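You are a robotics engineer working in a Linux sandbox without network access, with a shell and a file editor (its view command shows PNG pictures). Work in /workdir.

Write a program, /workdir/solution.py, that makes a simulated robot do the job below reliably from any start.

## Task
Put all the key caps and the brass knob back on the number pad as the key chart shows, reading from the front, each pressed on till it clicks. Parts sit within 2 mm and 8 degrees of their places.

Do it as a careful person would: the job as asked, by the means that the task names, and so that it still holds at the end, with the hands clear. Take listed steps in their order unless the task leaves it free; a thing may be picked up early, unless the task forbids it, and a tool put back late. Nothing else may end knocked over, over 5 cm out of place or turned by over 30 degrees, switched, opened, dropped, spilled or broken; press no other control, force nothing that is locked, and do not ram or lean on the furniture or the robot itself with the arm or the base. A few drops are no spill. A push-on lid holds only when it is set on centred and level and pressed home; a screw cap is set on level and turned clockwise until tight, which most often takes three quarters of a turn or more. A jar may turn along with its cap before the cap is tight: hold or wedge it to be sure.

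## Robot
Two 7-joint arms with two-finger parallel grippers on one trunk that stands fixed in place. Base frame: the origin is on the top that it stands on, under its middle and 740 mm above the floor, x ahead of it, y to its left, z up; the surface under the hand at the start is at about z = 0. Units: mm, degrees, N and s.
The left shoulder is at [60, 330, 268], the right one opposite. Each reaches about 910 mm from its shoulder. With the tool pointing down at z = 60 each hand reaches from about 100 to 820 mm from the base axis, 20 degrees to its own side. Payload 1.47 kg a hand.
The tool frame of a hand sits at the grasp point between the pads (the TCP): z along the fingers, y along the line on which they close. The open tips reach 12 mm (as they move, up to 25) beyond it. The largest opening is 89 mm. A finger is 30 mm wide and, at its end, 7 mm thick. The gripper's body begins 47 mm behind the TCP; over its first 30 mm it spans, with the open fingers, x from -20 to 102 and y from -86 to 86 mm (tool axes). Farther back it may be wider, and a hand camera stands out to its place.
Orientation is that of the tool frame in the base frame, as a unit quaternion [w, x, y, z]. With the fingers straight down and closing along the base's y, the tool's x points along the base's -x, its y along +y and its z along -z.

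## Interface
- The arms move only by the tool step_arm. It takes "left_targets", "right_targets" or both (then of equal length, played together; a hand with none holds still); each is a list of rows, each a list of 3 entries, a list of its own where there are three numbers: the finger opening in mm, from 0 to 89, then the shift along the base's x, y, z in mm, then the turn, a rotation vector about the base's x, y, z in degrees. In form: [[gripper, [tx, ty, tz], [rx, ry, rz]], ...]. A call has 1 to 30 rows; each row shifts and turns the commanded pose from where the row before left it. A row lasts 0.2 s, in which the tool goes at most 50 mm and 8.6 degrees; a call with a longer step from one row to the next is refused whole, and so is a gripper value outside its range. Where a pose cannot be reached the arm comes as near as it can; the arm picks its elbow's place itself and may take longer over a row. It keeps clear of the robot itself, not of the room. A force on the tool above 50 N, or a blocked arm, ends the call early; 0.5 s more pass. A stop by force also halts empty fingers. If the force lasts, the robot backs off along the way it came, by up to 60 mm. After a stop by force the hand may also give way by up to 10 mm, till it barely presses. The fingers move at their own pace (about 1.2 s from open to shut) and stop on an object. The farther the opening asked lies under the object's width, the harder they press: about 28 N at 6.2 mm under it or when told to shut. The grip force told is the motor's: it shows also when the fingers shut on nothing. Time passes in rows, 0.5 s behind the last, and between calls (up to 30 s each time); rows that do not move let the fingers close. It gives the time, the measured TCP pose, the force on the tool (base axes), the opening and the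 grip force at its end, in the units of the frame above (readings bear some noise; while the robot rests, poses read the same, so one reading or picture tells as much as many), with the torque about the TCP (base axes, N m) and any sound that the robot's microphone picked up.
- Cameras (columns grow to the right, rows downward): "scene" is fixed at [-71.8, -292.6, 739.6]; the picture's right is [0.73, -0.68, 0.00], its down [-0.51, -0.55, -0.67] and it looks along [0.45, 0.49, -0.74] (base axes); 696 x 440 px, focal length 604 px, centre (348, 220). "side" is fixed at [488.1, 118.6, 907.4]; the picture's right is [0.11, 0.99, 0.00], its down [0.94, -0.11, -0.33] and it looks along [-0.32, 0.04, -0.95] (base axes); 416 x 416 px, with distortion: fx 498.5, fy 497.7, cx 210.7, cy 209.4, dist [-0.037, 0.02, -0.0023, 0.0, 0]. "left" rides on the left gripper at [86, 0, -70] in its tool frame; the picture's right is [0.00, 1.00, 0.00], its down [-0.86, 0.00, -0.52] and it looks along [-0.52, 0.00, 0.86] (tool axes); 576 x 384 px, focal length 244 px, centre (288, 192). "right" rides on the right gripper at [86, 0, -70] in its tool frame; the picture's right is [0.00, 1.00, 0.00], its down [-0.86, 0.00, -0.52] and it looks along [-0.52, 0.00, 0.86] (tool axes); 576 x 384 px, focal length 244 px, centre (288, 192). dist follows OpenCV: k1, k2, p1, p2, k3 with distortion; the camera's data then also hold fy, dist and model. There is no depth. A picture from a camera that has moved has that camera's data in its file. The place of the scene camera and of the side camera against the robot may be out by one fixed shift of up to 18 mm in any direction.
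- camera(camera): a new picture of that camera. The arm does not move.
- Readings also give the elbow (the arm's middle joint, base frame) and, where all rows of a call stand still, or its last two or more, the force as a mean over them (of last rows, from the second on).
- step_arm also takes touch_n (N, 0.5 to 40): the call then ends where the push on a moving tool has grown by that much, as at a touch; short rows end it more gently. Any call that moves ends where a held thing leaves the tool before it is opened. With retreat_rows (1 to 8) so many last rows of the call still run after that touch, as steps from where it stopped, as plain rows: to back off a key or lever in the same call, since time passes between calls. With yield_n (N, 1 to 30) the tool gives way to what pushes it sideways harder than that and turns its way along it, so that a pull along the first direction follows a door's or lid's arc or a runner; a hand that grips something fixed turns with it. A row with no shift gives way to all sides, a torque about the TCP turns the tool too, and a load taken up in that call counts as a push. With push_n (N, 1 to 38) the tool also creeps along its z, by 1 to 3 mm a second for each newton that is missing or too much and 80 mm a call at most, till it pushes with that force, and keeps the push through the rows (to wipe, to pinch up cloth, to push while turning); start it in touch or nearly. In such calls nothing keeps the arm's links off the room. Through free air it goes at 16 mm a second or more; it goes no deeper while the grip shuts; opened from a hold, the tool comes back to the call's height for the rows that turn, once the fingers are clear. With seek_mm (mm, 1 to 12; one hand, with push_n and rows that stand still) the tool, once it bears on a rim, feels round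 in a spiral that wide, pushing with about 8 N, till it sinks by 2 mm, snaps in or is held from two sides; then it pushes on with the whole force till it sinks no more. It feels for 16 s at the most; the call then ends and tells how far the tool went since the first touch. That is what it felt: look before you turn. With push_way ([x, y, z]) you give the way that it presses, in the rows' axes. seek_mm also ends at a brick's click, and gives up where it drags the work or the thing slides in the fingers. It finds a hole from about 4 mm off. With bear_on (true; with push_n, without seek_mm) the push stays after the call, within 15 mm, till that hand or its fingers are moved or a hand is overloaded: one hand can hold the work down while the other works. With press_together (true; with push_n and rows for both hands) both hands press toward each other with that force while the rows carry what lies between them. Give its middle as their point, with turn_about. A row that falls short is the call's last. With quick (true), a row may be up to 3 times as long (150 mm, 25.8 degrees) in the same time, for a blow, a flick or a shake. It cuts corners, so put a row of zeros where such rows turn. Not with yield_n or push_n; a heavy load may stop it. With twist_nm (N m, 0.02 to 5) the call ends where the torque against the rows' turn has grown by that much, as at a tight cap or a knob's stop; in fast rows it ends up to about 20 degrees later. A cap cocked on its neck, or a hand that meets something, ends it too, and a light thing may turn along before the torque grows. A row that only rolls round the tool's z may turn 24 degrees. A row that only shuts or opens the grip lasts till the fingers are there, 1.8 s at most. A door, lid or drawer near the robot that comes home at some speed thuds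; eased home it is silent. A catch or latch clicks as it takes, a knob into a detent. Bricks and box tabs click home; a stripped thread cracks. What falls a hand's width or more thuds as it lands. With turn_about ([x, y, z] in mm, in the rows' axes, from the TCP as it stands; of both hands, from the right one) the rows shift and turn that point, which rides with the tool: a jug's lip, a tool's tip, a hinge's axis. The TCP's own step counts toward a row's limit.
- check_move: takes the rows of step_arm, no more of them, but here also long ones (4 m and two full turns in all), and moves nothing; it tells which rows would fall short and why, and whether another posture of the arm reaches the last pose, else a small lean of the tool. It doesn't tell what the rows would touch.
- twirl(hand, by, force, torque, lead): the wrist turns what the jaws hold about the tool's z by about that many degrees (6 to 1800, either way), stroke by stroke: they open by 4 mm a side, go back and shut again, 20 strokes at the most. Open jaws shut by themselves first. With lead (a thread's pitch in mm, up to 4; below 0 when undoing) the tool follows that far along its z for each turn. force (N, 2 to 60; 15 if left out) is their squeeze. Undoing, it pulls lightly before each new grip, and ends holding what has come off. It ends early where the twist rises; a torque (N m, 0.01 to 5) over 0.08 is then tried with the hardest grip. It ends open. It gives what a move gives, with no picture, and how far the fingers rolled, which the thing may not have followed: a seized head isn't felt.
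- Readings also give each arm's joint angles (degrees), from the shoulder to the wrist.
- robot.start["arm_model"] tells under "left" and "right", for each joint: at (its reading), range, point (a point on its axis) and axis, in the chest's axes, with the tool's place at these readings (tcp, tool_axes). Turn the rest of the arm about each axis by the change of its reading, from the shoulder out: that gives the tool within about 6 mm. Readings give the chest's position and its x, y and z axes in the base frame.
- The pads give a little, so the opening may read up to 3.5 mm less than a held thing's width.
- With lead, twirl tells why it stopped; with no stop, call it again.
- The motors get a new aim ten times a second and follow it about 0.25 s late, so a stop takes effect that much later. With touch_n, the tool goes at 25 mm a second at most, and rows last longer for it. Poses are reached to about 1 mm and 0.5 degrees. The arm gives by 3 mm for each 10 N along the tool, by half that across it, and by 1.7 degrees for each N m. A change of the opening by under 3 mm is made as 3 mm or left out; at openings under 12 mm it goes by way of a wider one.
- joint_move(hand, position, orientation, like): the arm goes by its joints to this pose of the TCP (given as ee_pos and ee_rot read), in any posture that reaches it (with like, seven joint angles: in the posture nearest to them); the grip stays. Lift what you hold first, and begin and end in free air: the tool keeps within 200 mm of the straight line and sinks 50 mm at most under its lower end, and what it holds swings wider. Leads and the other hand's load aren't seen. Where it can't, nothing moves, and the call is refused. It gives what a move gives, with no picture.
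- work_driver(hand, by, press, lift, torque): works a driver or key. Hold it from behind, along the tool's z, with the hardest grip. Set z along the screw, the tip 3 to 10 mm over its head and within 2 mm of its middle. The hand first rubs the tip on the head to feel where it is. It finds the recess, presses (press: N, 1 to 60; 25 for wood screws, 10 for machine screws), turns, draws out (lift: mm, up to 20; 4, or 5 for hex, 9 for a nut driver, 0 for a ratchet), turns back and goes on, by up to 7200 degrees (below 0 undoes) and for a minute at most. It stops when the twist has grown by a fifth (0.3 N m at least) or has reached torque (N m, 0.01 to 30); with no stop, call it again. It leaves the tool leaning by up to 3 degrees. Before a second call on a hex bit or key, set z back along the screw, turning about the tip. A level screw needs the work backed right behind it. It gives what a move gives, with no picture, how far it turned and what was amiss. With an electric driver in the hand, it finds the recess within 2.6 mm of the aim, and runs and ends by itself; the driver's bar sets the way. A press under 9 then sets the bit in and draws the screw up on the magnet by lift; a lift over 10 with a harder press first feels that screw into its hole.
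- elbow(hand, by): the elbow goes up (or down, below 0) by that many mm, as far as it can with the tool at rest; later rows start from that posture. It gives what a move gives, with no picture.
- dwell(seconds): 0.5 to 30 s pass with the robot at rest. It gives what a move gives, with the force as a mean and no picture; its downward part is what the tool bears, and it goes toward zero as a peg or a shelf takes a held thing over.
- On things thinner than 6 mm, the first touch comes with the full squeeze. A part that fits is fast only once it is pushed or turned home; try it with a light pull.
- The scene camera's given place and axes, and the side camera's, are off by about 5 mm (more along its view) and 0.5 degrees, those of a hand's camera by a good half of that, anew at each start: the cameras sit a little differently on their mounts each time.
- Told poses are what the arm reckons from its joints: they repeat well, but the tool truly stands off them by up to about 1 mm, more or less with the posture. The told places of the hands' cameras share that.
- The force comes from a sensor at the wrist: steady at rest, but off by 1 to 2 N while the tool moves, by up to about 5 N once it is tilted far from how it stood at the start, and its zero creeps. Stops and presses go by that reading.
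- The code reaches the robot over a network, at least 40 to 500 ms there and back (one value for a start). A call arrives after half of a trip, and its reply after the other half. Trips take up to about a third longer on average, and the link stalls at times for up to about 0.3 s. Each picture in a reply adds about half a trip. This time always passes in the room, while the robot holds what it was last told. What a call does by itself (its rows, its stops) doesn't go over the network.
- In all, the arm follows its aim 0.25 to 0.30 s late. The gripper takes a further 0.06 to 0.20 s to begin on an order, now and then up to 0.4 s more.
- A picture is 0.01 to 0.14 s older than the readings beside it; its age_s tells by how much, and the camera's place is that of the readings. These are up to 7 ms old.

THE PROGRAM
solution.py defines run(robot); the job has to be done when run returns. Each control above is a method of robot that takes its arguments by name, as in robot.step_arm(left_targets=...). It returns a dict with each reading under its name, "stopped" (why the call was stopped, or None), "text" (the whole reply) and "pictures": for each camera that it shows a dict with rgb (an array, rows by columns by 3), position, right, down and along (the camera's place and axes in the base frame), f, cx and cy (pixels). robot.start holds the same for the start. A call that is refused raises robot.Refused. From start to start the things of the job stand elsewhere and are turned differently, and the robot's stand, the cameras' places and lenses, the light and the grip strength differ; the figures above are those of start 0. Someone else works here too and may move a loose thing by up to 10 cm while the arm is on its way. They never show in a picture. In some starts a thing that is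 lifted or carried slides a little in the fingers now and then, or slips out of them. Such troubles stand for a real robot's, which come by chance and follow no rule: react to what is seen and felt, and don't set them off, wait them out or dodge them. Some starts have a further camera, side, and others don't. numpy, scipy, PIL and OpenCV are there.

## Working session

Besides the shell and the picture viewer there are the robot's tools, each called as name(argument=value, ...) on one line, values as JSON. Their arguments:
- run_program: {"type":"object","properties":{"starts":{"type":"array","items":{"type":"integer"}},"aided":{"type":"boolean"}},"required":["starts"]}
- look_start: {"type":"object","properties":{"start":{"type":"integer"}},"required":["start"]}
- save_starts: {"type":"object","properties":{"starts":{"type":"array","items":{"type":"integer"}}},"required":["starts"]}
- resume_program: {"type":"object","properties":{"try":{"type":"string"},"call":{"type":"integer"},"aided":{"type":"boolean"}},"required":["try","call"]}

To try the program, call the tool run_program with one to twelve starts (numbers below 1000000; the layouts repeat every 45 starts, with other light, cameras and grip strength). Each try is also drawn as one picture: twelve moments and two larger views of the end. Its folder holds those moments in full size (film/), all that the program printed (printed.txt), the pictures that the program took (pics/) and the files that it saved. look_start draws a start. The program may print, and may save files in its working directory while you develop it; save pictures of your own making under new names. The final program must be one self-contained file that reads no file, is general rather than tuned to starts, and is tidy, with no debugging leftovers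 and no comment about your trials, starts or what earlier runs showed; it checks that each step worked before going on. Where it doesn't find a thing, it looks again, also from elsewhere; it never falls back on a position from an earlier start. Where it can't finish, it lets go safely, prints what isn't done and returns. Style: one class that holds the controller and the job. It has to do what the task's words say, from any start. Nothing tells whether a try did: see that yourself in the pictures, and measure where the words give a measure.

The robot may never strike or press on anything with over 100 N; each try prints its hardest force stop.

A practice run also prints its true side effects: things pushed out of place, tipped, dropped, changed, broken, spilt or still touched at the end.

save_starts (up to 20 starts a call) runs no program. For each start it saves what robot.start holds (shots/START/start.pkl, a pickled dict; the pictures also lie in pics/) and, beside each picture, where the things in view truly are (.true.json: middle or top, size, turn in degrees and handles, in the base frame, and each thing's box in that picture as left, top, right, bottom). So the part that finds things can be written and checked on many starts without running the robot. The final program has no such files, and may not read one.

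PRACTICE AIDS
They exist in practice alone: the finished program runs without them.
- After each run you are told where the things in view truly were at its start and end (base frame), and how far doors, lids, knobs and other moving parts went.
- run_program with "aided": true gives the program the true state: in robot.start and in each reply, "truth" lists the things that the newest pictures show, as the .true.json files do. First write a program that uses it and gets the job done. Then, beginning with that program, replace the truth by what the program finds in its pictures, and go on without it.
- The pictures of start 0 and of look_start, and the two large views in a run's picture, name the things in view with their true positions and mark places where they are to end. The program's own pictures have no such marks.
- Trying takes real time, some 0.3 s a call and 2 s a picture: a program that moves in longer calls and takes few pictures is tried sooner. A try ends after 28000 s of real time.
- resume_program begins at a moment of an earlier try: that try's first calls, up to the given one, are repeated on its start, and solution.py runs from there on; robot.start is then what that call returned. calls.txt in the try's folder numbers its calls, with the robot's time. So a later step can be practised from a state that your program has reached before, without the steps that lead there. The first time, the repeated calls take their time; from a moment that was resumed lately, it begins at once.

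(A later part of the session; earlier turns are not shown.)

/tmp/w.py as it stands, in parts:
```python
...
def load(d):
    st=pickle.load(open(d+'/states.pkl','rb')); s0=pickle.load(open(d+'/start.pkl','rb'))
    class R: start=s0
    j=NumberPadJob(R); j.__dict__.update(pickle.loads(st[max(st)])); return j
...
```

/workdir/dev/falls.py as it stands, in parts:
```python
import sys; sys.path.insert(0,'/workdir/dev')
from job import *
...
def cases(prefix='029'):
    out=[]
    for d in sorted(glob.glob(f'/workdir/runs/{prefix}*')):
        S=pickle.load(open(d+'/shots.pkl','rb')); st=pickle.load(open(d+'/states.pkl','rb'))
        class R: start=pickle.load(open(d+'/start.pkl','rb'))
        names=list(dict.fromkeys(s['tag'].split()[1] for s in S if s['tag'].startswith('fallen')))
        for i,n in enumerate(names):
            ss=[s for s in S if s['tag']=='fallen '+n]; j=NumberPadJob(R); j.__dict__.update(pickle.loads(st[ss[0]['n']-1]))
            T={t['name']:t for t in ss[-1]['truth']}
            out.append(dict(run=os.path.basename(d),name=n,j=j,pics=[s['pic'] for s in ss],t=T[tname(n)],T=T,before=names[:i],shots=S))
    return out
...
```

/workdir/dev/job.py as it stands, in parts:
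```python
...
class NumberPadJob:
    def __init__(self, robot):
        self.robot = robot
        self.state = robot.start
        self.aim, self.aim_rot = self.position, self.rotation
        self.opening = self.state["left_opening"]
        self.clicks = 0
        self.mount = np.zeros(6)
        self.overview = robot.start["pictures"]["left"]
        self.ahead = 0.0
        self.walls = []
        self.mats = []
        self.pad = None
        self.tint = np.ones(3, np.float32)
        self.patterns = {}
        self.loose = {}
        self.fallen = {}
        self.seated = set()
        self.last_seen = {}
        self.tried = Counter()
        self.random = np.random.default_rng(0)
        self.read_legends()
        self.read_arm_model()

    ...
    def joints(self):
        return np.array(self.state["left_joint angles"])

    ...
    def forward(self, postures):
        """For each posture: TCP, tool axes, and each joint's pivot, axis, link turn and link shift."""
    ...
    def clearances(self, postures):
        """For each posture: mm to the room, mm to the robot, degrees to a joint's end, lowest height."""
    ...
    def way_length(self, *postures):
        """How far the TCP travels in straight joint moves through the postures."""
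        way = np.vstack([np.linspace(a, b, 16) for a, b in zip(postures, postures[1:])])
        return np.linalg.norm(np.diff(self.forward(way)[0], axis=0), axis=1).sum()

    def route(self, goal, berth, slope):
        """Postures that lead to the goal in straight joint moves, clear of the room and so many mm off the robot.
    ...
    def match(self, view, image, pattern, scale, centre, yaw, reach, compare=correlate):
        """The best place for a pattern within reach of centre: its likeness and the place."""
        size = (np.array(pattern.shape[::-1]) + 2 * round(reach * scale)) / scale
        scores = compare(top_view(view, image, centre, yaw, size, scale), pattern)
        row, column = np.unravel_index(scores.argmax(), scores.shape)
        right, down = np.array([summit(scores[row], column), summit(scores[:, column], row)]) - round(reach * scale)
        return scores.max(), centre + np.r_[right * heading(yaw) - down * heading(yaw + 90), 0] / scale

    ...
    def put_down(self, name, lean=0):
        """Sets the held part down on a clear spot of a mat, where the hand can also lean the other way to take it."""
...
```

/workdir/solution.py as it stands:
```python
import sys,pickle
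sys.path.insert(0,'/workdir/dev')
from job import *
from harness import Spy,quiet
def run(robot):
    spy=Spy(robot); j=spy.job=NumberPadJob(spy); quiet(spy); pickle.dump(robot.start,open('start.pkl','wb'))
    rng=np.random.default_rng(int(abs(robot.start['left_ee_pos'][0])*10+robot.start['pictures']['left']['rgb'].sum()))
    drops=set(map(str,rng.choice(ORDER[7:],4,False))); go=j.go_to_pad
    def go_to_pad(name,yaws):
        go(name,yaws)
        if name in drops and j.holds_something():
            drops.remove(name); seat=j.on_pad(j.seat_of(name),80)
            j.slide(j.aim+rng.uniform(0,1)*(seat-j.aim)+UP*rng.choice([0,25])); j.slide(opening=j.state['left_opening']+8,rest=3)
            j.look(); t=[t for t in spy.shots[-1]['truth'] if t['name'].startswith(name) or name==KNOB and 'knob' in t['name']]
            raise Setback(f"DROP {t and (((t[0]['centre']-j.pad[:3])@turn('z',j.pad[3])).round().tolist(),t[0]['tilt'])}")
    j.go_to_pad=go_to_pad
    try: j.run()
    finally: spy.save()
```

```bash
cd /workdir && grep -E "(three|plus) (sought|hold)|^[a-z]*:" runs/034_start156/log.txt | cut -c1-110 | grep -v "False False" | awk 'NR<=45'
```

```text
divide: nothing was felt below the fingers
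seven: DROP ([21.0, 26.0, 35.0], 164)
two: DROP ([9.0, -9.0, 43.0], 180)
three: DROP ([-7.0, 10.0, 46.0], 93)
   three sought [331. 170.] 0.2 ([331.7, 163.0, 40.2], [0.14, -0.15, 0.98]) False
   three hold [-91.   0. 332. 163.  64.  26.  18. -10.] 0.62
three: the fingers did not get down beside it
   three sought [332. 163.] 0.2 ([330.7, 208.1, 41.0], [0.15, 0.16, 0.98]) False
   three sought [222. 116.] 0.1 ([292.7, 185.9, 45.9], [-0.99, 0.09, -0.13]) False
   three sought [258. 272.] 0.05 ([346.0, 165.2, 38.5], [-0.13, -0.08, 0.99]) False
   three sought [414. 260.] 0.24 ([331.2, 208.3, 41.2], [0.23, 0.11, 0.97]) False
   three hold [ -5.   0. 331. 208.  65.  26.  18. -10.] 0.62
three: the fingers did not get down beside it
   three sought [331. 208.] 0.26 ([330.4, 164.7, 35.3], [0.1, -0.07, 0.99]) False
   three hold [ 89.   0. 330. 165.  63.  26.  18.   5.] 1.87
three: the fingers shut on nothing
   three sought [330. 164.] 0.15 ([327.2, 187.8, 44.6], [0.84, 0.53, -0.1]) False
   three sought [222. 116.] 0.11 ([327.7, 187.8, 45.3], [0.83, 0.56, -0.06]) False
   three sought [258. 272.] 0.12 ([348.5, 178.6, 47.4], [0.15, -0.24, 0.96]) False
   three sought [414. 260.] 0.05 ([327.6, 187.5, 45.1], [0.85, 0.52, -0.05]) False
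   three hold [-148.  -20.  334.  192.   67.   26.   18.   45.] 1.59
   three sought [337.  64.] 0.47 ([337.7, 71.3, 9.2], [-0.0, 0.0, 1.0]) True
plus: DROP ([-25.0, 1.0, 43.0], 0)
   plus sought [294.  56.] 0.03 ([290.6, 108.0, 9.6], [-0.03, -0.9, -0.44]) False
   plus sought [414.  68.] 0.05 ([435.1, -51.5, 6.2], [-0.04, -0.92, -0.4]) False
   plus sought [390. 248.] 0.08 ([384.6, 172.0, 38.2], [-0.51, 0.05, -0.86]) False
   plus sought [210. 260.] 0.09 ([115.2, 346.4, 14.6], [0.77, 0.13, -0.63]) False
   plus sought [186. 128.] 0.08 ([260.4, 111.8, 6.2], [0.04, 0.87, -0.5]) False
   plus sought [426. 368.] 0.04 ([474.9, 310.6, 10.6], [0.98, -0.05, -0.19]) False
   plus sought [366. -40.] 0.08 ([287.0, -46.5, 8.2], [-0.03, -0.89, -0.46]) False
```

```bash
cd /workdir && cat > /tmp/dq.py <<'E'
import re,glob,numpy as np
A=[]
for f in sorted(glob.glob('/workdir/runs/03[0-9]*/log.txt')):
    prev=None
    for l in open(f):
        m=re.match(r'(\d+) (joint|step_) t ([\d.]+) (\[.*?\]) .* q \[(.*?)\] (\d*) cl \[(.*?)\]',l)
        if not m: continue
        q=np.array(m[5].split(),int); p=np.array(eval(m[4]))
        if m[2]=='joint' and prev is not None: A.append((int(m[6]),np.abs(q-prev[0])[:6].max(),round(np.linalg.norm(p-prev[1])),f[18:-8],m[1],prev[0].tolist(),q.tolist(),m[7],round(float(m[3])-prev[2],1)))
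        prev=q,p,float(m[3])
d=np.array([a[:3] for a in A]); print(len(d),[(k,int((d[:,0]>k).sum())) for k in (3,5,8,12,20,30,50)])
for lo,hi in((0,10),(10,20),(20,40),(40,60),(60,90),(90,400)):
    m=(d[:,1]>=lo)&(d[:,1]<hi); print(lo,hi,m.sum(),np.percentile(d[m,0],[50,90,99,100]))
for a in sorted(A,key=lambda a:-a[0])[:14]: print(*a)
E
python /tmp/dq.py; cat > /tmp/w3.py <<'E'
import sys; sys.path.insert(0,'/workdir/dev')
from falls import *
import job,re
d='/workdir/runs/034_start147'
st=pickle.load(open(d+'/states.pkl','rb')); s0=pickle.load(open(d+'/start.pkl','rb'))
class R: start=s0
j=NumberPadJob(R); j.__dict__.update(pickle.loads(st[694]))
j.state=dict(s0); j.state['left_joint angles']=[141.5,-20.5,-96.5,148.5,-41.5,54.5,-7]; j.state['left_opening']=18
def travel(p,r,q):
    print(p,q); j.state['left_joint angles']=[119.5,-26.5,-70.5,145.5,-37.5,68.5,-9]
    for k in range(3): r=j.route(q,22,.2); print(np.round(r),j.way_length(j.joints,*r))
    sys.exit()
j.travel=travel
l=[l for l in open(d+'/log.txt') if 'two hold' in l]; print(l)
j.put_down('two',float(l[1].split(']')[0].split()[-1]))
E
python /tmp/w3.py
```

```text
12431 [(3, 1026), (5, 274), (8, 61), (12, 20), (20, 2), (30, 1), (50, 1)]
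0 10 6437 [ 1.  3.  6. 28.]
10 20 2798 [ 1.  3.  7. 20.]
20 40 1965 [ 1.  4.  8. 92.]
40 60 878 [ 1.  4.  8. 12.]
60 90 268 [ 1.    5.   10.66 14.  ]
90 400 85 [ 2.    5.   10.44 18.  ]
92 34 7 start147 696 [119, -26, -70, 145, -37, 68, -9] [85, -32, -50, 160, -33, 47, -53] -12 109  20  75 3.2
28 1 0 start114 616 [-47, -26, 70, 151, -131, -9, -50] [-46, -26, 69, 151, -131, -9, -50] 126  56  29  66 0.6
20 14 79 start64 55 [-46, -36, 91, 145, -20, -19, -132] [-32, -36, 80, 154, -8, -9, -117] 121  43  26 148 1.4
20 5 36 start142 782 [-19, -4, 21, 142, -113, -53, 31] [-19, 1, 20, 147, -109, -51, 27]  53 118  33 166 1.4
19 29 82 start72 189 [-99, 24, 107, 146, 148, -46, -5] [-128, 25, 116, 150, 148, -46, -55] 11 29 26 80 2.9
19 20 38 start81 88 [101, 8, -78, 152, 140, -42, -136] [110, -12, -86, 147, 138, -55, -147] 109  98  27  93 1.3
18 108 67 start88 201 [2, -18, 62, 160, 119, -24, 40] [34, 0, -46, 154, 75, 65, 110]  79 118  27  73 3.3
18 6 22 start112 471 [103, 6, -131, 146, 41, 73, -152] [102, 0, -130, 144, 40, 76, -150]  22 158  24 101 1.0
18 37 107 start136 1220 [40, 6, -40, 90, 35, 78, 36] [63, 0, -49, 116, 71, 41, -20]  36 205  64 315 2.0
17 3 33 start130 747 [20, 0, 21, 150, 141, -42, 123] [22, 0, 24, 149, 139, -42, 121] 109 106  31  77 1.3
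15 4 35 start81 89 [110, -12, -86, 147, 138, -55, -147] [107, -15, -82, 149, 142, -52, -139] 101  80  31  76 1.0
14 88 91 start64 216 [79, -8, -93, 153, -100, -15, 23] [64, -18, -59, 160, -12, -9, 43]  29 118  20 140 2.8
14 35 8 start72 190 [-128, 25, 116, 150, 148, -46, -55] [-144, 14, 151, 158, 138, -41, -1] 83 31 22 77 2.1
14 61 140 start147 1024 [56, -15, -21, 154, -8, 40, 140] [54, 0, -33, 147, -69, -2, 12]  50 163  33 105 9.3
['   two hold [  2.  20. 302. 228.  61.  26.  18.  45.] 4.2\n', '   two hold [ 93. -20. 290. 140.  34.  25.  18.  45.] 1.55\n', '   two hold [-87. -20. 289. 154.  34.  25.  18.  45.] 1.27\n']
[306.52 144.27 105.  ] [ 143.63  -27.13 -117.33  126.73    0.     79.38 -145.04]
[[ 144.  -27. -117.  127.    0.   79. -145.]] 32.4414381334406
[[ 144.  -27. -117.  127.    0.   79. -145.]] 32.4414381334406
[[ 144.  -27. -117.  127.    0.   79. -145.]] 32.4414381334406
```

```bash
cd /workdir && cat > /tmp/dq2.py <<'E'
import sys; sys.path.insert(0,'/workdir/dev')
from falls import *
import re
class R: start=pickle.load(open('/workdir/runs/034_start147/start.pkl','rb'))
j=NumberPadJob(R); print(j.limits.T)
Q=np.array([[119,-26,-70,145,-37,68,-9],[85,-32,-50,160,-33,47,-53],[144,-27,-117,127,0,79,-145]],float); T=j.forward(Q)[1]
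print([Rotation.from_matrix(t@T[0].T).as_rotvec(degrees=True).round() for t in T],T[:,:,2])
w=np.linspace(Q[0],Q[2],6); print(np.array(j.clearances(w)).round(), j.forward(w)[0].round().tolist())
A=[]
for f in sorted(glob.glob('/workdir/runs/03[0-9]*/log.txt')):
    prev=None
    for l in open(f):
        m=re.match(r'(\d+) (joint|step_) t ([\d.]+) (\[.*?\]) .* op ([\d.]+) .* q \[(.*?)\] (\d*) cl \[(.*?)\]',l)
        if not m: prev=None; continue
        q=np.array(m[6].split(),int); p=np.array(eval(m[4]))
        if m[2]=='joint' and prev is not None: A.append((round(float(m[3])-prev[2],1),np.abs(q-prev[0]).max(),round(np.linalg.norm(p-prev[1])),int(m[7]),f[18:-8],m[1],prev[0].tolist(),q.tolist(),m[8]))
        prev=(q,p,float(m[3])) if m[2]=='joint' else None
d=np.array([a[:3] for a in A]); X=np.c_[np.ones(len(d)),d[:,1]]; c=np.linalg.lstsq(X,d[:,0],rcond=None)[0]; r=d[:,0]-X@c; print(len(d),c,np.percentile(r,[1,50,90,99,99.9]))
for k in np.argsort(-r)[:14]: print(round(r[k],1),*A[k])
E
python /tmp/dq2.py
```

```text
[[-175. -116. -175.   -3. -175.  -95. -175.]
 [ 175.  118.  175.  181.  175.  178.  175.]]
[array([0., 0., 0.]), array([-19.,   4., -31.]), array([-53.,  47., -82.])] [[-0.02  0.32 -0.95]
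 [-0.01 -0.01 -1.  ]
 [-0.7  -0.03 -0.71]]Traceback (most recent call last):
  File "/tmp/dq2.py", line 8, in <module>
    w=np.linspace(Q[0],Q[2],6); print(np.array(j.clearances(w)).round(), j.forward(w)[0].round().tolist())
                                               ~~~~~~~~~~~~^^^
  File "/workdir/dev/job.py", line 324, in clearances
    room = np.min([(offset - balls @ normal - radius)[:, outer].min(1) for normal, offset in self.walls], 0)
    return _wrapreduction(a, np.minimum, 'min', axis, None, out,
                          keepdims=keepdims, initial=initial, where=where)
    return ufunc.reduce(obj, axis, dtype, out, **passkwargs)
           ~~~~~~~~~~~~^^^^^^^^^^^^^^^^^^^^^^^^^^^^^^^^^^^^^
ValueError: zero-size array to reduction operation minimum which has no identity
```

```bash
cd /workdir && sed -i 's/^j=NumberPadJob(R); print(j.limits.T)/j=NumberPadJob(R); j.walls=pickle.loads(pickle.load(open("runs\/034_start147\/states.pkl","rb"))[694])["walls"]/' /tmp/dq2.py && python /tmp/dq2.py | tail -n +4
```

```text
[[ 60.  60.  60.  60.  61.  63.]
 [184. 186. 184. 189. 197. 211.]
 [ 36.  40.  43.  41.  36.  30.]
 [ 83.  77.  74.  74.  78.  84.]] [[295.0, 136.0, 108.0], [291.0, 141.0, 103.0], [289.0, 144.0, 101.0], [290.0, 145.0, 101.0], [294.0, 144.0, 102.0], [304.0, 141.0, 105.0]]
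7015 [0.94 0.02] [-0.22 -0.04  0.19  0.7   1.05]
1.2 3.5 71 86 3 start147 51 [100, 37, -107, 155, -88, -23, -68] [129, 41, -120, 172, -37, 6, 3] 81 46  9 96
1.1 2.2 7 31 3 start50 370 [119, 48, -124, 163, 46, 58, 138] [122, 49, -121, 162, 47, 59, 131] 90 20 18 81
1.1 2.4 19 183 1 start50 41 [-92, -34, 98, 125, -140, -54, -106] [-88, -39, 117, 107, -138, -59, -122] 154  41  35  79
1.1 2.2 9 35 2 start147 704 [101, 10, -74, 141, -111, -21, -77] [103, 16, -78, 139, -120, -30, -82] 136 125  41  68
1.1 2.6 30 133 1 start21 184 [-8, -35, 66, 156, -101, -26, -17] [-16, -41, 70, 151, -131, -56, -12] 161  38  29  79
1.1 2.4 20 95 0 start147 46 [89, 35, -111, 150, -141, -52, -112] [73, 39, -126, 161, -140, -52, -132] 28 30 19 79
1.0 2.4 21 172 2 start31 237 [71, -34, -90, 130, 143, -53, 89] [72, -37, -111, 114, 138, -57, 78]  68 213  37  79
1.0 2.3 16 100 0 start147 223 [115, 33, -101, 144, -138, -51, 35] [126, 30, -91, 137, -139, -51, 19] 239  68  35  79
1.0 2.2 12 18 11 start147 701 [87, -5, -57, 150, -74, 6, -69] [86, 0, -57, 147, -86, -2, -72]  95 160  33  88
1.0 2.2 12 127 0 start10 44 [-94, -35, 106, 120, -138, -56, -123] [-102, -30, 95, 132, -139, -51, -123]  99 111  35  80
1.0 2.4 23 135 0 start31 236 [71, -33, -67, 145, 146, -50, 100] [71, -34, -90, 130, 143, -53, 89] 130 173  32  95
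1.0 2.2 13 117 0 start31 47 [-103, 34, 99, 142, 138, -52, -2] [-112, 33, 86, 132, 139, -52, -14] 171 110  35  80
1.0 2.0 3 30 2 start156 383 [-90, -40, 108, 113, -135, -59, -10] [-91, -38, 107, 116, -136, -58, -13] 167  63  36  84
1.0 2.3 19 160 3 start156 51 [-79, -30, 105, 125, -147, -51, -144] [-76, -31, 124, 111, -147, -53, -148] 109  43  26  80
```

```bash
cd /workdir; ls; ls dev; cat dev/build.py; cat dev/lint.py; grep -n "    def \|^class \|^def " dev/job.py
```

```text
dev
pics
runs
shots
solution.py
start0
__pycache__
a.png
b.png
ba.py
body.py
body2.py
brief.py
build.py
desk.py
driver.py
drv_drop.py
drv_rec.py
drv_rec2.py
ed.py
edgefit.py
ends.py
est.py
exp_miss.py
falls.py
geo.py
hand.py
harness.py
job.py
job_v1.py
job_v2.py
job_v3.py
job_v4.py
job_v5.py
job_v6.py
kin.py
legends.pkl
lg.sh
lib.py
lint.py
m0.png
m1.png
mont.py
pack.py
pics2shots.py
plan.py
plan2.py
room.py
seeks.py
show.py
stems.py
t_all.py
t_all2.py
t_col.py
t_det.py
t_enter.py
t_fall.py
t_hand.py
t_knob.py
t_list.py
t_neg.py
t_reach.py
t_reach2.py
t_recall.py
t_room.py
t_route.py
t_seat.py
t_shaft.py
t_sk.py
t_slide.py
t_srch.py
t_wall.py
tmpl.py
tmpl2.py
truth.py
import re
s=open('/workdir/dev/job.py').read()
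s=''.join(l for l in s.splitlines(True) if not re.match(r'\s*print\(" ',l))
compile(s,'solution','exec'); open('/workdir/solution.py','w').write(s)
import ast,sys,builtins,symtable
f=sys.argv[1] if len(sys.argv)>1 else '/workdir/dev/job.py'; src=open(f).read(); t=ast.parse(src)
defs={n.name:n for c in t.body if isinstance(c,ast.ClassDef) for n in c.body if isinstance(n,ast.FunctionDef)}
A=[n for n in ast.walk(t) if isinstance(n,ast.Attribute) and isinstance(n.value,ast.Name) and n.value.id=='self']
st={n.attr for n in A if isinstance(n.ctx,ast.Store)}; ld={n.attr for n in A if isinstance(n.ctx,ast.Load)}
print('undefined attrs',ld-st-set(defs),'unused',(st|set(defs))-ld-{'__init__'})
top=symtable.symtable(src,f,'exec'); G={s.get_name() for s in top.get_symbols() if s.is_assigned() or s.is_imported() or s.is_namespace()}; used=set()
def walk(s):
    for y in s.get_symbols():
        if y.is_referenced() and (y.is_global() or s is top): used.add(y.get_name())
    for c in s.get_children(): walk(c)
walk(top); print('undefined',used-G-set(dir(builtins)),'unused',G-used)
F={n.name:n for n in t.body if isinstance(n,ast.FunctionDef)}
for n in ast.walk(t):
    if isinstance(n,ast.Call) and not any(isinstance(a,ast.Starred) for a in n.args):
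        d,o=(defs.get(n.func.attr),1) if isinstance(n.func,ast.Attribute) and getattr(n.func.value,'id','')=='self' else (F.get(getattr(n.func,'id','')),0)
        if d and not d.args.vararg:
            k=len(d.args.args)-o
            if len(n.args)>k or len(n.args)+len(n.keywords)<k-len(d.args.defaults): print('args',n.lineno,d.name)
print('lines',src.count('\n'),'long',[i+1 for i,l in enumerate(src.split('\n')) if len(l)>125])
131:class Setback(Exception):
135:def turn(axis, degrees):
139:def facing(yaw, lean=0.0):
144:def heading(yaw):
148:def tip_reach(opening):
153:def wrap(degrees):
157:def project(view, points):
162:def unproject(view, pixels, height):
167:def in_sight(view, points, margin):
174:def sample(view, image, points):
180:def top_view(view, image, centre, yaw, size, scale):
187:def has_colour(rgb, name):
193:def correlate(image, pattern):
197:def correlate_shaded(image, pattern):
210:def summit(values, index):
218:class NumberPadJob:
219:    def __init__(self, robot):
245:    def position(self):
249:    def rotation(self):
253:    def joints(self):
258:    def read_arm_model(self):
278:    def forward(self, postures):
290:    def inverse(self, position, rotation, postures, keep_wrist):
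304:    def postures_for(self, position, rotation):
318:    def clearances(self, postures):
330:    def strain(self, postures, slack):
339:    def plan(self, rotation, *stops, slack=0.0, after=None):
351:    def way_length(self, *postures):
356:    def route(self, goal, berth, slope):
365:        def is_clear(a, b):
372:        def shortened(way):
398:    def slide(self, position=None, rotation=None, opening=None, step=30.0, rest=0, **options):
425:    def approach(self, position, rotation=None, step=30.0):
430:    def feel_down(self, reach, force=1.5):
436:    def sink_to(self, height):
444:    def swing_to(self, posture, position=None, rotation=None):
461:    def rise(self, height=TRAVEL_Z):
465:    def try_travel(self, position, rotation, posture):
476:    def travel(self, position, rotation, posture):
480:    def park_right_arm(self):
491:    def view_of(self, picture, mount):
500:    def snapshot(self):
505:    def look(self):
508:    def face(self, spot, yaws=range(0, 360, 45), beyond=28):
525:    def mat_outlines(self, view):
537:    def edge_beyond(self, view, points, yaw, overhang, reach):
559:    def read_room(self):
573:    def find_mats(self):
582:    def widen_mats(self, view):
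590:    def read_tint(self, view):
604:    def read_legends(self):
609:    def pattern(self, name, scale, blur, margin):
626:    def match(self, view, image, pattern, scale, centre, yaw, reach, compare=correlate):
634:    def fit_cap(self, view, name, centre, yaw, reach=2.0, play=9):
647:    def fit_shaded(self, view, name, centre, yaw, reach):
656:    def fit_knob(self, view, centre, reach):
668:    def looks_like(self, view, name, centre, yaw):
672:    def legend_guesses(self, view, centre, size):
697:    def blobs(self, view, name, centre, size):
711:    def parts_in(self, view, spot, size):
730:    def solid(self, name):
759:    def with_cues(self, view, name):
781:    def solid_likeness(self, view, solid, centres, turns, sharp):
786:        def pixels(points):
790:        def read(image, places):
815:    def fit_solid(self, views, name, spot, reach):
825:        def likeness(centres, turns, sharp):
868:    def relief(self, spots, besides):
883:    def red_spots(self, view):
898:    def on_pad(self, places, height, pad=None):
905:    def is_over_pad(self, point):
908:    def match_stems(self, view):
921:    def find_pad(self):
930:    def calibrate(self):
959:        def misfit(guess):
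973:    def measure_pad(self, view):
996:        def misfit(pad):
1006:    def off_mats(self, spot):
1010:    def spots_round_mats(self, margin):
1016:    def note_parts(self, view, spot, size):
1029:    def survey(self):
1045:    def look_round(self, spot):
1054:    def examine(self, name, spot, reach):
1062:    def seek(self, name):
1090:    def height_of(self, name):
1093:    def seat_of(self, name):
1096:    def top_in_grip(self, name, turned):
1100:    def lowest_tips(self, name, spot, rotation, opening):
1107:    def fingers_are_free(self, name, grip):
1112:    def pick_stops(self, place, yaw, grip):
1117:    def pad_stops(self, name, yaw):
1122:    def choose_grip(self, name):
1141:    def possible_holds(self, name, centre, axes):
1174:    def choose_hold(self, name, centre, axes):
1188:    def holds_something(self):
1191:    def check_hold(self, name, grip):
1196:    def grasp(self, name, grip):
1226:    def sight_held(self, view, name, grip, held, reach):
1237:    def follow_held(self, view, name, grip, held):
1248:    def has_neighbour(self, name):
1254:    def lower_onto_stem(self, name, grip, held):
1278:    def sight_on_seat(self, view, name, top):
1290:    def skew_on_stem(self, name):
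1299:    def press_home(self, name):
1320:    def go_to_pad(self, name, yaws):
1329:    def set_on(self, name, grip, held):
1342:    def rests_on_stem(self, name, centre, axes):
1348:    def let_go(self):
1354:    def put_down(self, name, lean=0):
1384:    def comes_free(self):
1397:    def relay(self, name, hold, posture):
1421:    def attempt(self, name, *manner):
1436:    def refit(self, name, may_move_it):
1460:    def get_ready(self):
1467:    def refit_all(self):
1478:    def inspect(self):
1489:    def withdraw(self):
1496:    def insist(self, step):
1505:    def run(self):
1527:def run(robot):
```

```bash
cd /workdir; sed -n 1,130p dev/job.py | cut -c1-160
```

```text
"""Puts the key caps and the brass knob back on the number pad, with the left arm and its camera."""
import base64
import zlib
from collections import Counter, namedtuple
from contextlib import contextmanager
from itertools import product

import cv2
import numpy as np
from scipy.optimize import least_squares
from scipy.spatial import ConvexHull
from scipy.spatial.transform import Rotation

# The key chart: row from the back and column from the left of each key's switch.
CHART = {
    "lock": (0, 0), "divide": (0, 1), "times": (0, 2), "minus": (0, 3),
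    "seven": (1, 0), "eight": (1, 1), "nine": (1, 2), "plus": (1.5, 3),
    "four": (2, 0), "five": (2, 1), "six": (2, 2),
    "one": (3, 0), "two": (3, 1), "three": (3, 2), "enter": (3.5, 3),
    "zero": (4, 0.5), "dot": (4, 2),
}
PITCH = 19.05
# Places on the pad: x to its back, y to its left.
SEATS = {name: np.array([2 - row, 1.5 - column]) * PITCH for name, (row, column) in CHART.items()}
SHAFT = np.array([65.1, -28.6])
# Where a held part is tried on its stem, one after the other: mm along the tool's x and y.
FEELERS = [(0, 0), (1.3, 0), (-1.3, 0), (0, 1.3), (0, -1.3), (2, 1.2), (2, -1.2), (-2, 1.2), (-2, -1.2)]
KNOB = "knob"
DARK_CAPS = ("lock", "divide", "times", "minus", "plus")
# A part's top face: mm along its legend and across it. A cap's foot is larger by SKIRT.
TOPS = {name: (14.8, 14.8) for name in CHART}
TOPS.update({"zero": (33.8, 14.8), "plus": (14.8, 33.8), "enter": (14.8, 33.8), KNOB: (19.4, 19.4)})
SKIRT = 3.2
# A part's colour: lowest and highest hue in degrees, lowest and highest saturation.
COLOURS = {name: (0, 360, 0, 0.22) if name in DARK_CAPS else (12, 80, 0.055, 0.32) for name in CHART}
COLOURS.update({"enter": (8, 36, 0.45, 1), KNOB: (34, 66, 0.38, 1)})
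# A cap's shades of grey: its top, its legend and what surrounds the top.
SHADES = {name: (0.3, 1, 0.3) if name in DARK_CAPS else (1, 0.15, 0.65) for name in CHART}
SHADES["enter"] = (1, 0.6, 0.75)
# Least likeness to its pattern at which a part counts as seen.
LIKENESS = {name: 0.89 for name in CHART}
LIKENESS.update({"enter": 0.66, "lock": 0.85, KNOB: 0.87})

# The caps' legends in the chart's order, one below the other, 14 mm square (plus: 32 mm high):
# 2.5 pixels a millimetre, ink from 0 to 7, packed with zlib.
LEGENDS = """
eNrtXImW3CgMtA7w///x6gB8IdQvnc0kM+2X9CRjNcYYSqWS8Lb9zAMZ7RNCCyh7kbO848KkVhaTihuKFRBsgKBNI1OzKaXIaTGBWmGjnTeqRb8nf6m1
UrDor3FTE1STnYFrQdLm3UTPq0nprey0oZyGWqD1Rc24megpNUe5yDCxHtTaWxkmfDWRO9cu70xFTukAaJ+OCxX5pGrfrIULHRcqbTwBxqd+yF//Af3U
9zyAnvPs9issj/un2yTEgt4Y6yRClulEbJPruFA1Ey6I+oeoiDXwuSE0E5CnszHJ9zd54HyxaH2xtuSMzTQqha4zHPunNOKtFOLzkoDKSAQks9X7Iv9l
+e/5Sto8g3RQ78juS8YF+Hqp2Y/vMzUwuyMYgBCDVt33sm6H9z1pRRqpWSNiwkkjNe1JrVkjRa7zbk8ErPaCSxN6pZFas0bkduDtRva8kewBygrMHqCi
B/4kd06CcfcDHwP7OK7DqC5XXXP7NDd9f1wwO74HQGE2Y3TeJTa07zUzqYtW3Ccor1CqwLO1wraE3AR5hpkgMFnVKfrHDDOB/QGX/qhpNiLK0ZpFYYyI
pLdS4nUN3YQgGnvuXZHrwPQqo7/6j0lnDDgqS5cLi/H0posOC6A+RhAo2nmGydo2+jOSbs3u2iZ8M1nxuZcmQ2oizIa+CRuA6Uhecex2lBshazhW+0ed
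4JhyxuNoTdL2OX5qrJu4xkZdLscTPp4mNTd5tIKnQzuCP4un/ORJ9wuMbOue83Q8CPTfxche6Ad35mHHdP5fhmbuIXVo1EGoy4+cqAswYKRrHXdo+JmR
O4kts8gkjQpdW8oCx6Sv+EIjWcincXDJe5LcjgbT6Zik0Vp+naY0JiF53pUXxi01QWb+HxeYhSHrWMRNVBwjdMlVDjDnAofuBhoDo/Bd3IgklhBEUsF3
CGnI4n1UXNP14VZC1S9am6l3OExgkxaBxOS4UjfBYUJqcr4B6iak3m60In0Z6uDQS3sUZv+WP18cXaZgajFSFLX0Sae0YI+VD5W1WHXzeDFx9wzhUjlW
iCo1EGFPYqKCEyfLFtsqWgl2GmMJ8y7TwPJAMUP3hQWbwF5qFHwa4OoSiPFBb5ou/Q5vaAEzNNjewqRmrRxoSRFYgU4CnfU6OtEDUIenTGCh/IEE/iYD
MC41DyJ8b4HhlonVhiayrBdLyU0UmojCvjaTaybg2hfDIM1CxCbSD1XiF62ADopaZYKQNpSqSn9N7J0AGRCvJJo27WzBxpPOJiaXhUyvC8kedtnDBdtJ
VMimXljTUI/0YrTURisxeqhiNNgFR/zGmoFY8DdtyuAwzgmQj24hjpmOyWTiRXhFhvw5c0qGYiY6pkpMZ7GxZQgfoydrxOOXBSd237gvMxgGZLWucMyX
7C/jGGgcfs67wQQ2jLUYLbHpS48FZRlwNDJmJrL0Nby/JBzVy6Nmg40pqbmcv5qQnzeC5BfCGx3Elh7VKyiBMgp3hbMGO5Y4FfqlvaC50oDOwVzSDJ71
wSo3/MbZ68/xOT7HBYs4oy8K7plJmrM3k+03mNR3TJpiZerLXLyClugqHpXMxCvcbxLwUzJSk/0kIovJQ45uKQu7kB/4lLZu8SDE6ko+dLX+jgfw0mSo
8PZ8AYSPH/ocn+NzDInxcdwLVxx0T1mFBzZDvefvnirNVyRb8ovAM0/+9ALzgodzwFYTCV1zJEmVHtVlBOuXoSSCtcrjZQRLFruuTNCFzEXOphU4A8fj
Qi7pQZxNgdLOcKzddg8ddtdSMSbiqxCBsyCLbsSC5kJEPabw7L6BeupZL5SEzLmEsHEypVz6yEyI+ffIZBAofmdKCxNJrqchLETW4t2nUt9M0MJ75Fnl
vJuAFmeR65TBhVwG0CA9NGnhPAatWFrEP3EqiCp1VxHTYne9468tM1DC1o5YybfDJDKMFv0+AJyjCVlVc1L4j+YUp5nE12b+KybY5bgQPKpWjpdYpbea
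NZcGo/yRV75ZWBJ1SoGbbSaUMK1zVv1y7TAfxNzkEGDvs3dkWMP88ugkLDJiOmaa44xvyDTtdXaupfgUL2E1w125e8PJXxBssk68NhTGVJkse68YxUK2
5US1vWePDNx0j47013bqwMxLKKUCz7fMTTZf0k1AnKCUqZOGcoh9d9DTRG/K08XSnQnugiWB2w4axLxI90+gWUbHkJJUykYlSaWYNL5OpZj2Dsv1OgT8
BRzuv54ouBAYaN4mpn3F+E0NK4VpVJ6HOzTIq38tV77H+RiGLnxAxHRx4AuuTUKUOsYlNDlGNy7ZGc8o7K4/aV2LC2TG4gxxtcHCRm2vZVm+YmWJ8M7a
gDUhU5y8ZRQeVZLQGIulS0izKncCQ5YuNhSy6hPPpdxNFC4chRxI7jdmOxa99l9zMpoyuZt43nkDg9PNylJCEDo2EcDCUfw12lUeV1JJSrPalFpwHPaQ
ZNGKRhG4rAETvqEprFV1nU8QTgvwvqVJXmG3/6kLLU26wq7OAiCUGErf7DEFKqhDv9mD24LzPoLya6X/iHd3dscX4S43E3jU5o4NwT3hi1MTo2RG13Qr
6cOk6PYu8JI/wzl49sVL5dzEKdnDpGtlbgLT7oKHlltEyaBVMjdYREKkJBb/eryTkeW13IFeLlVj1oa1K4iRD277ixQ0Q2ffvx0Xzip3hHWQNXD7t5TF
QrqsgbOQ0CyWtCK3MAaTWdT1ajYLzCyyLagpzDnHXOm/tqNklOyXAMdOevR0wsCl/n/e7bUWnYakyERJUKUYYO+LACs3Pl5vcHyvVySDlbxosYzulRes
OEp8ncBZobExMy809lpgOJBJXIi5ci180WpAr6a5VSSTgxgZm1JExROYGZAyugrnAa7u3NdW+nOAvhvDf1iQayRxGnf/MfwCrw5K+FhdFXX2Ir29rlDK
N4aGDl9Qah8lbbT286+hVKoBp5X5kFAYsvK61cr2bbGYhboWX655AeevEDCAz3XGqMBxxBFRpfYJpDgq5h7vQohVP8dcH7tYIxsY9aZGlk3vdShiFKhz
/Zkzd2LkkquVx9EokzjpVi43QUsEKEBdY0swAXmzwrxucg/52O7D6ozVRGuF4WrSBDFpRdUKAyK6t9LkVlLWJTCM2xa8HwZwy7YAA+FnI+H/g8mJb8Rj
Xk65rr43yNMwrXy09FcBHZOzI4XW/MjputsblNjk0YZY2or6Sv3ZXmCkL00qAGNV1opuoi8rIvOvco4qwFja/X1K+gthUlzMRB3pgF8nNtbKpq1Ue4mO
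/mbUKZWqvMSa1XMkJ/StONRf3dMCHsTj9UfH9qRP6c7n+E74oKHl2u1xXRIyJwLCKOpi76HFiyaehCyoJ+MXhf1Dp+aIkR2C+MqkLfNQkDtO/BMmL9zR
MajhuMAQ++OcCrVntNjBa8TRnzTH8ady+LreN1GTDFPXyd7So/PvvvImJuM+7h2iHBKCb1jFLutPWnH6hxQL9AidAkKU5cDRii1umHe3mQAEG8mOCyHl
1OzjE/9pEug7s5L4tezZ1nKy19ksg0Y23XudkamL+pjD3+QBLP2kzT6GO3COuKZK2WlHxGxRm6iugpOTX5q20hCE0PfnxyZeSja/UDPR119SYEJNC/MH
PW9F1TNT7brq/3RqLbwBz0Dge87gcfwHR3pDHQ==
"""

# Every other row first: there the fingers have room, and these caps then guide those between them.
ORDER = sorted(CHART, key=lambda name: (CHART[name][0] % 1, CHART[name][0] % 2)) + [KNOB]

# Heights above the desk and of the parts, in mm.
MAT_TOP = 4.0
CAP_HEIGHT, KNOB_HEIGHT, KNOB_CHAMFER = 12.0, 15.0, 2.0
CAP_TOP, KNOB_TOP = 16.0, 19.0
STEM_MIDDLE, STEM_TOP, SHAFT_TOP = 26.5, 29.3, 30.3
RESTING_TOP, SEATED_TOP = 38.1, 37.0
TRAVEL_Z = 105.0
TRAVEL_FLOOR = 58.0
# The cost of letting a part go at a tilt: it settles upright, rolls on over its side, stays on it or ends upside down.
TILT_COSTS = (0, 29, 40, 46, 75, 88, 121, 130), (0, 0.2, 0.9, 4, 4, 2.5, 2.6, 5)
# Most force on a part that has not clicked yet, in N.
HARDEST_PRESS = 39.0
# Longest stage of a joint move, in mm. Short ones keep the arm on the planned way, and slow with a part in hand.
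STAGE, STAGE_LADEN = 170.0, 35.0

# The pad, its cradle and its switches as blocks: x and y on the pad, half length, half width, height.
PAD_BLOCKS = [(11, 0, 78, 58, 3), (11, 0, 67, 47, 19), (*SHAFT, 6, 6, 22), (*SHAFT, 3, 3, SHAFT_TOP)]
PAD_BLOCKS += [(11 + x, y, 15, 15, 13) for x in (-63, 63) for y in (-43, 43)]
PAD_BLOCKS += [(*seat, half, half, top) for seat in SEATS.values() for half, top in ((7, 25), (2.5, STEM_TOP))]

# Outline of the arm, stretched upward, from the shoulder: link, radius, centre line.
ARM_OUTLINE = [
    (0, 52, [(0, 0, -250), (0, 0, 0)]),
    (1, 56, [(0, 0, 0), (0, -65, 0), (0, -62, 130), (0, 0, 150)]),
    (2, 58, [(0, 0, 190), (52, -22, 293), (52, 20, 293)]),
    (3, 58, [(52, 77, 293), (-25, 64, 400), (-25, 0, 410), (-25, 0, 470)]),
    (4, 45, [(-25, 0, 470), (-25, 48, 560), (-25, 48, 636)]),
    (5, 43, [(-25, 40, 636), (-25, -28, 636), (-25, 0, 636), (-101, 0, 690)]),
    (5, 42, [(-101, 0, 630), (-101, 0, 730)]),
]
# Outline of the hand in the tool frame: radius, centre; mirrored in y.
HAND_OUTLINE = [
    (19, (88, 0, -76)), (12, (60, 0, -97)), (22, (-40, 5, -94)), (36, (0, 22, -70)),
    (38, (0, 14, -120)), (16, (0, 52, -52)), (18, (0, 28, -15)), (8, (0, 8, 18)),
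]
DOWN = np.diag([-1.0, 1.0, -1.0])
UP = np.array([0.0, 0.0, 1.0])
CUBE_TURNS = Rotation.create_group("O").as_matrix()

# To set a part on: the tool's turn against it, its offset along the fingers' width, and the tool's yaw at the pad.
Grip = namedtuple("Grip", "turn offset seat_yaw")
# To move a part however it lies: the tool's yaw, lean and place, the openings to and at the grip, the lean to let go.
Hold = namedtuple("Hold", "yaw lean position opening width last_lean")
# A part's shape: corners, faces' normals, edges with the two faces at each, surface points with their faces and shades.
Solid = namedtuple("Solid", "corners normals edges sides points faces shades matte")
```

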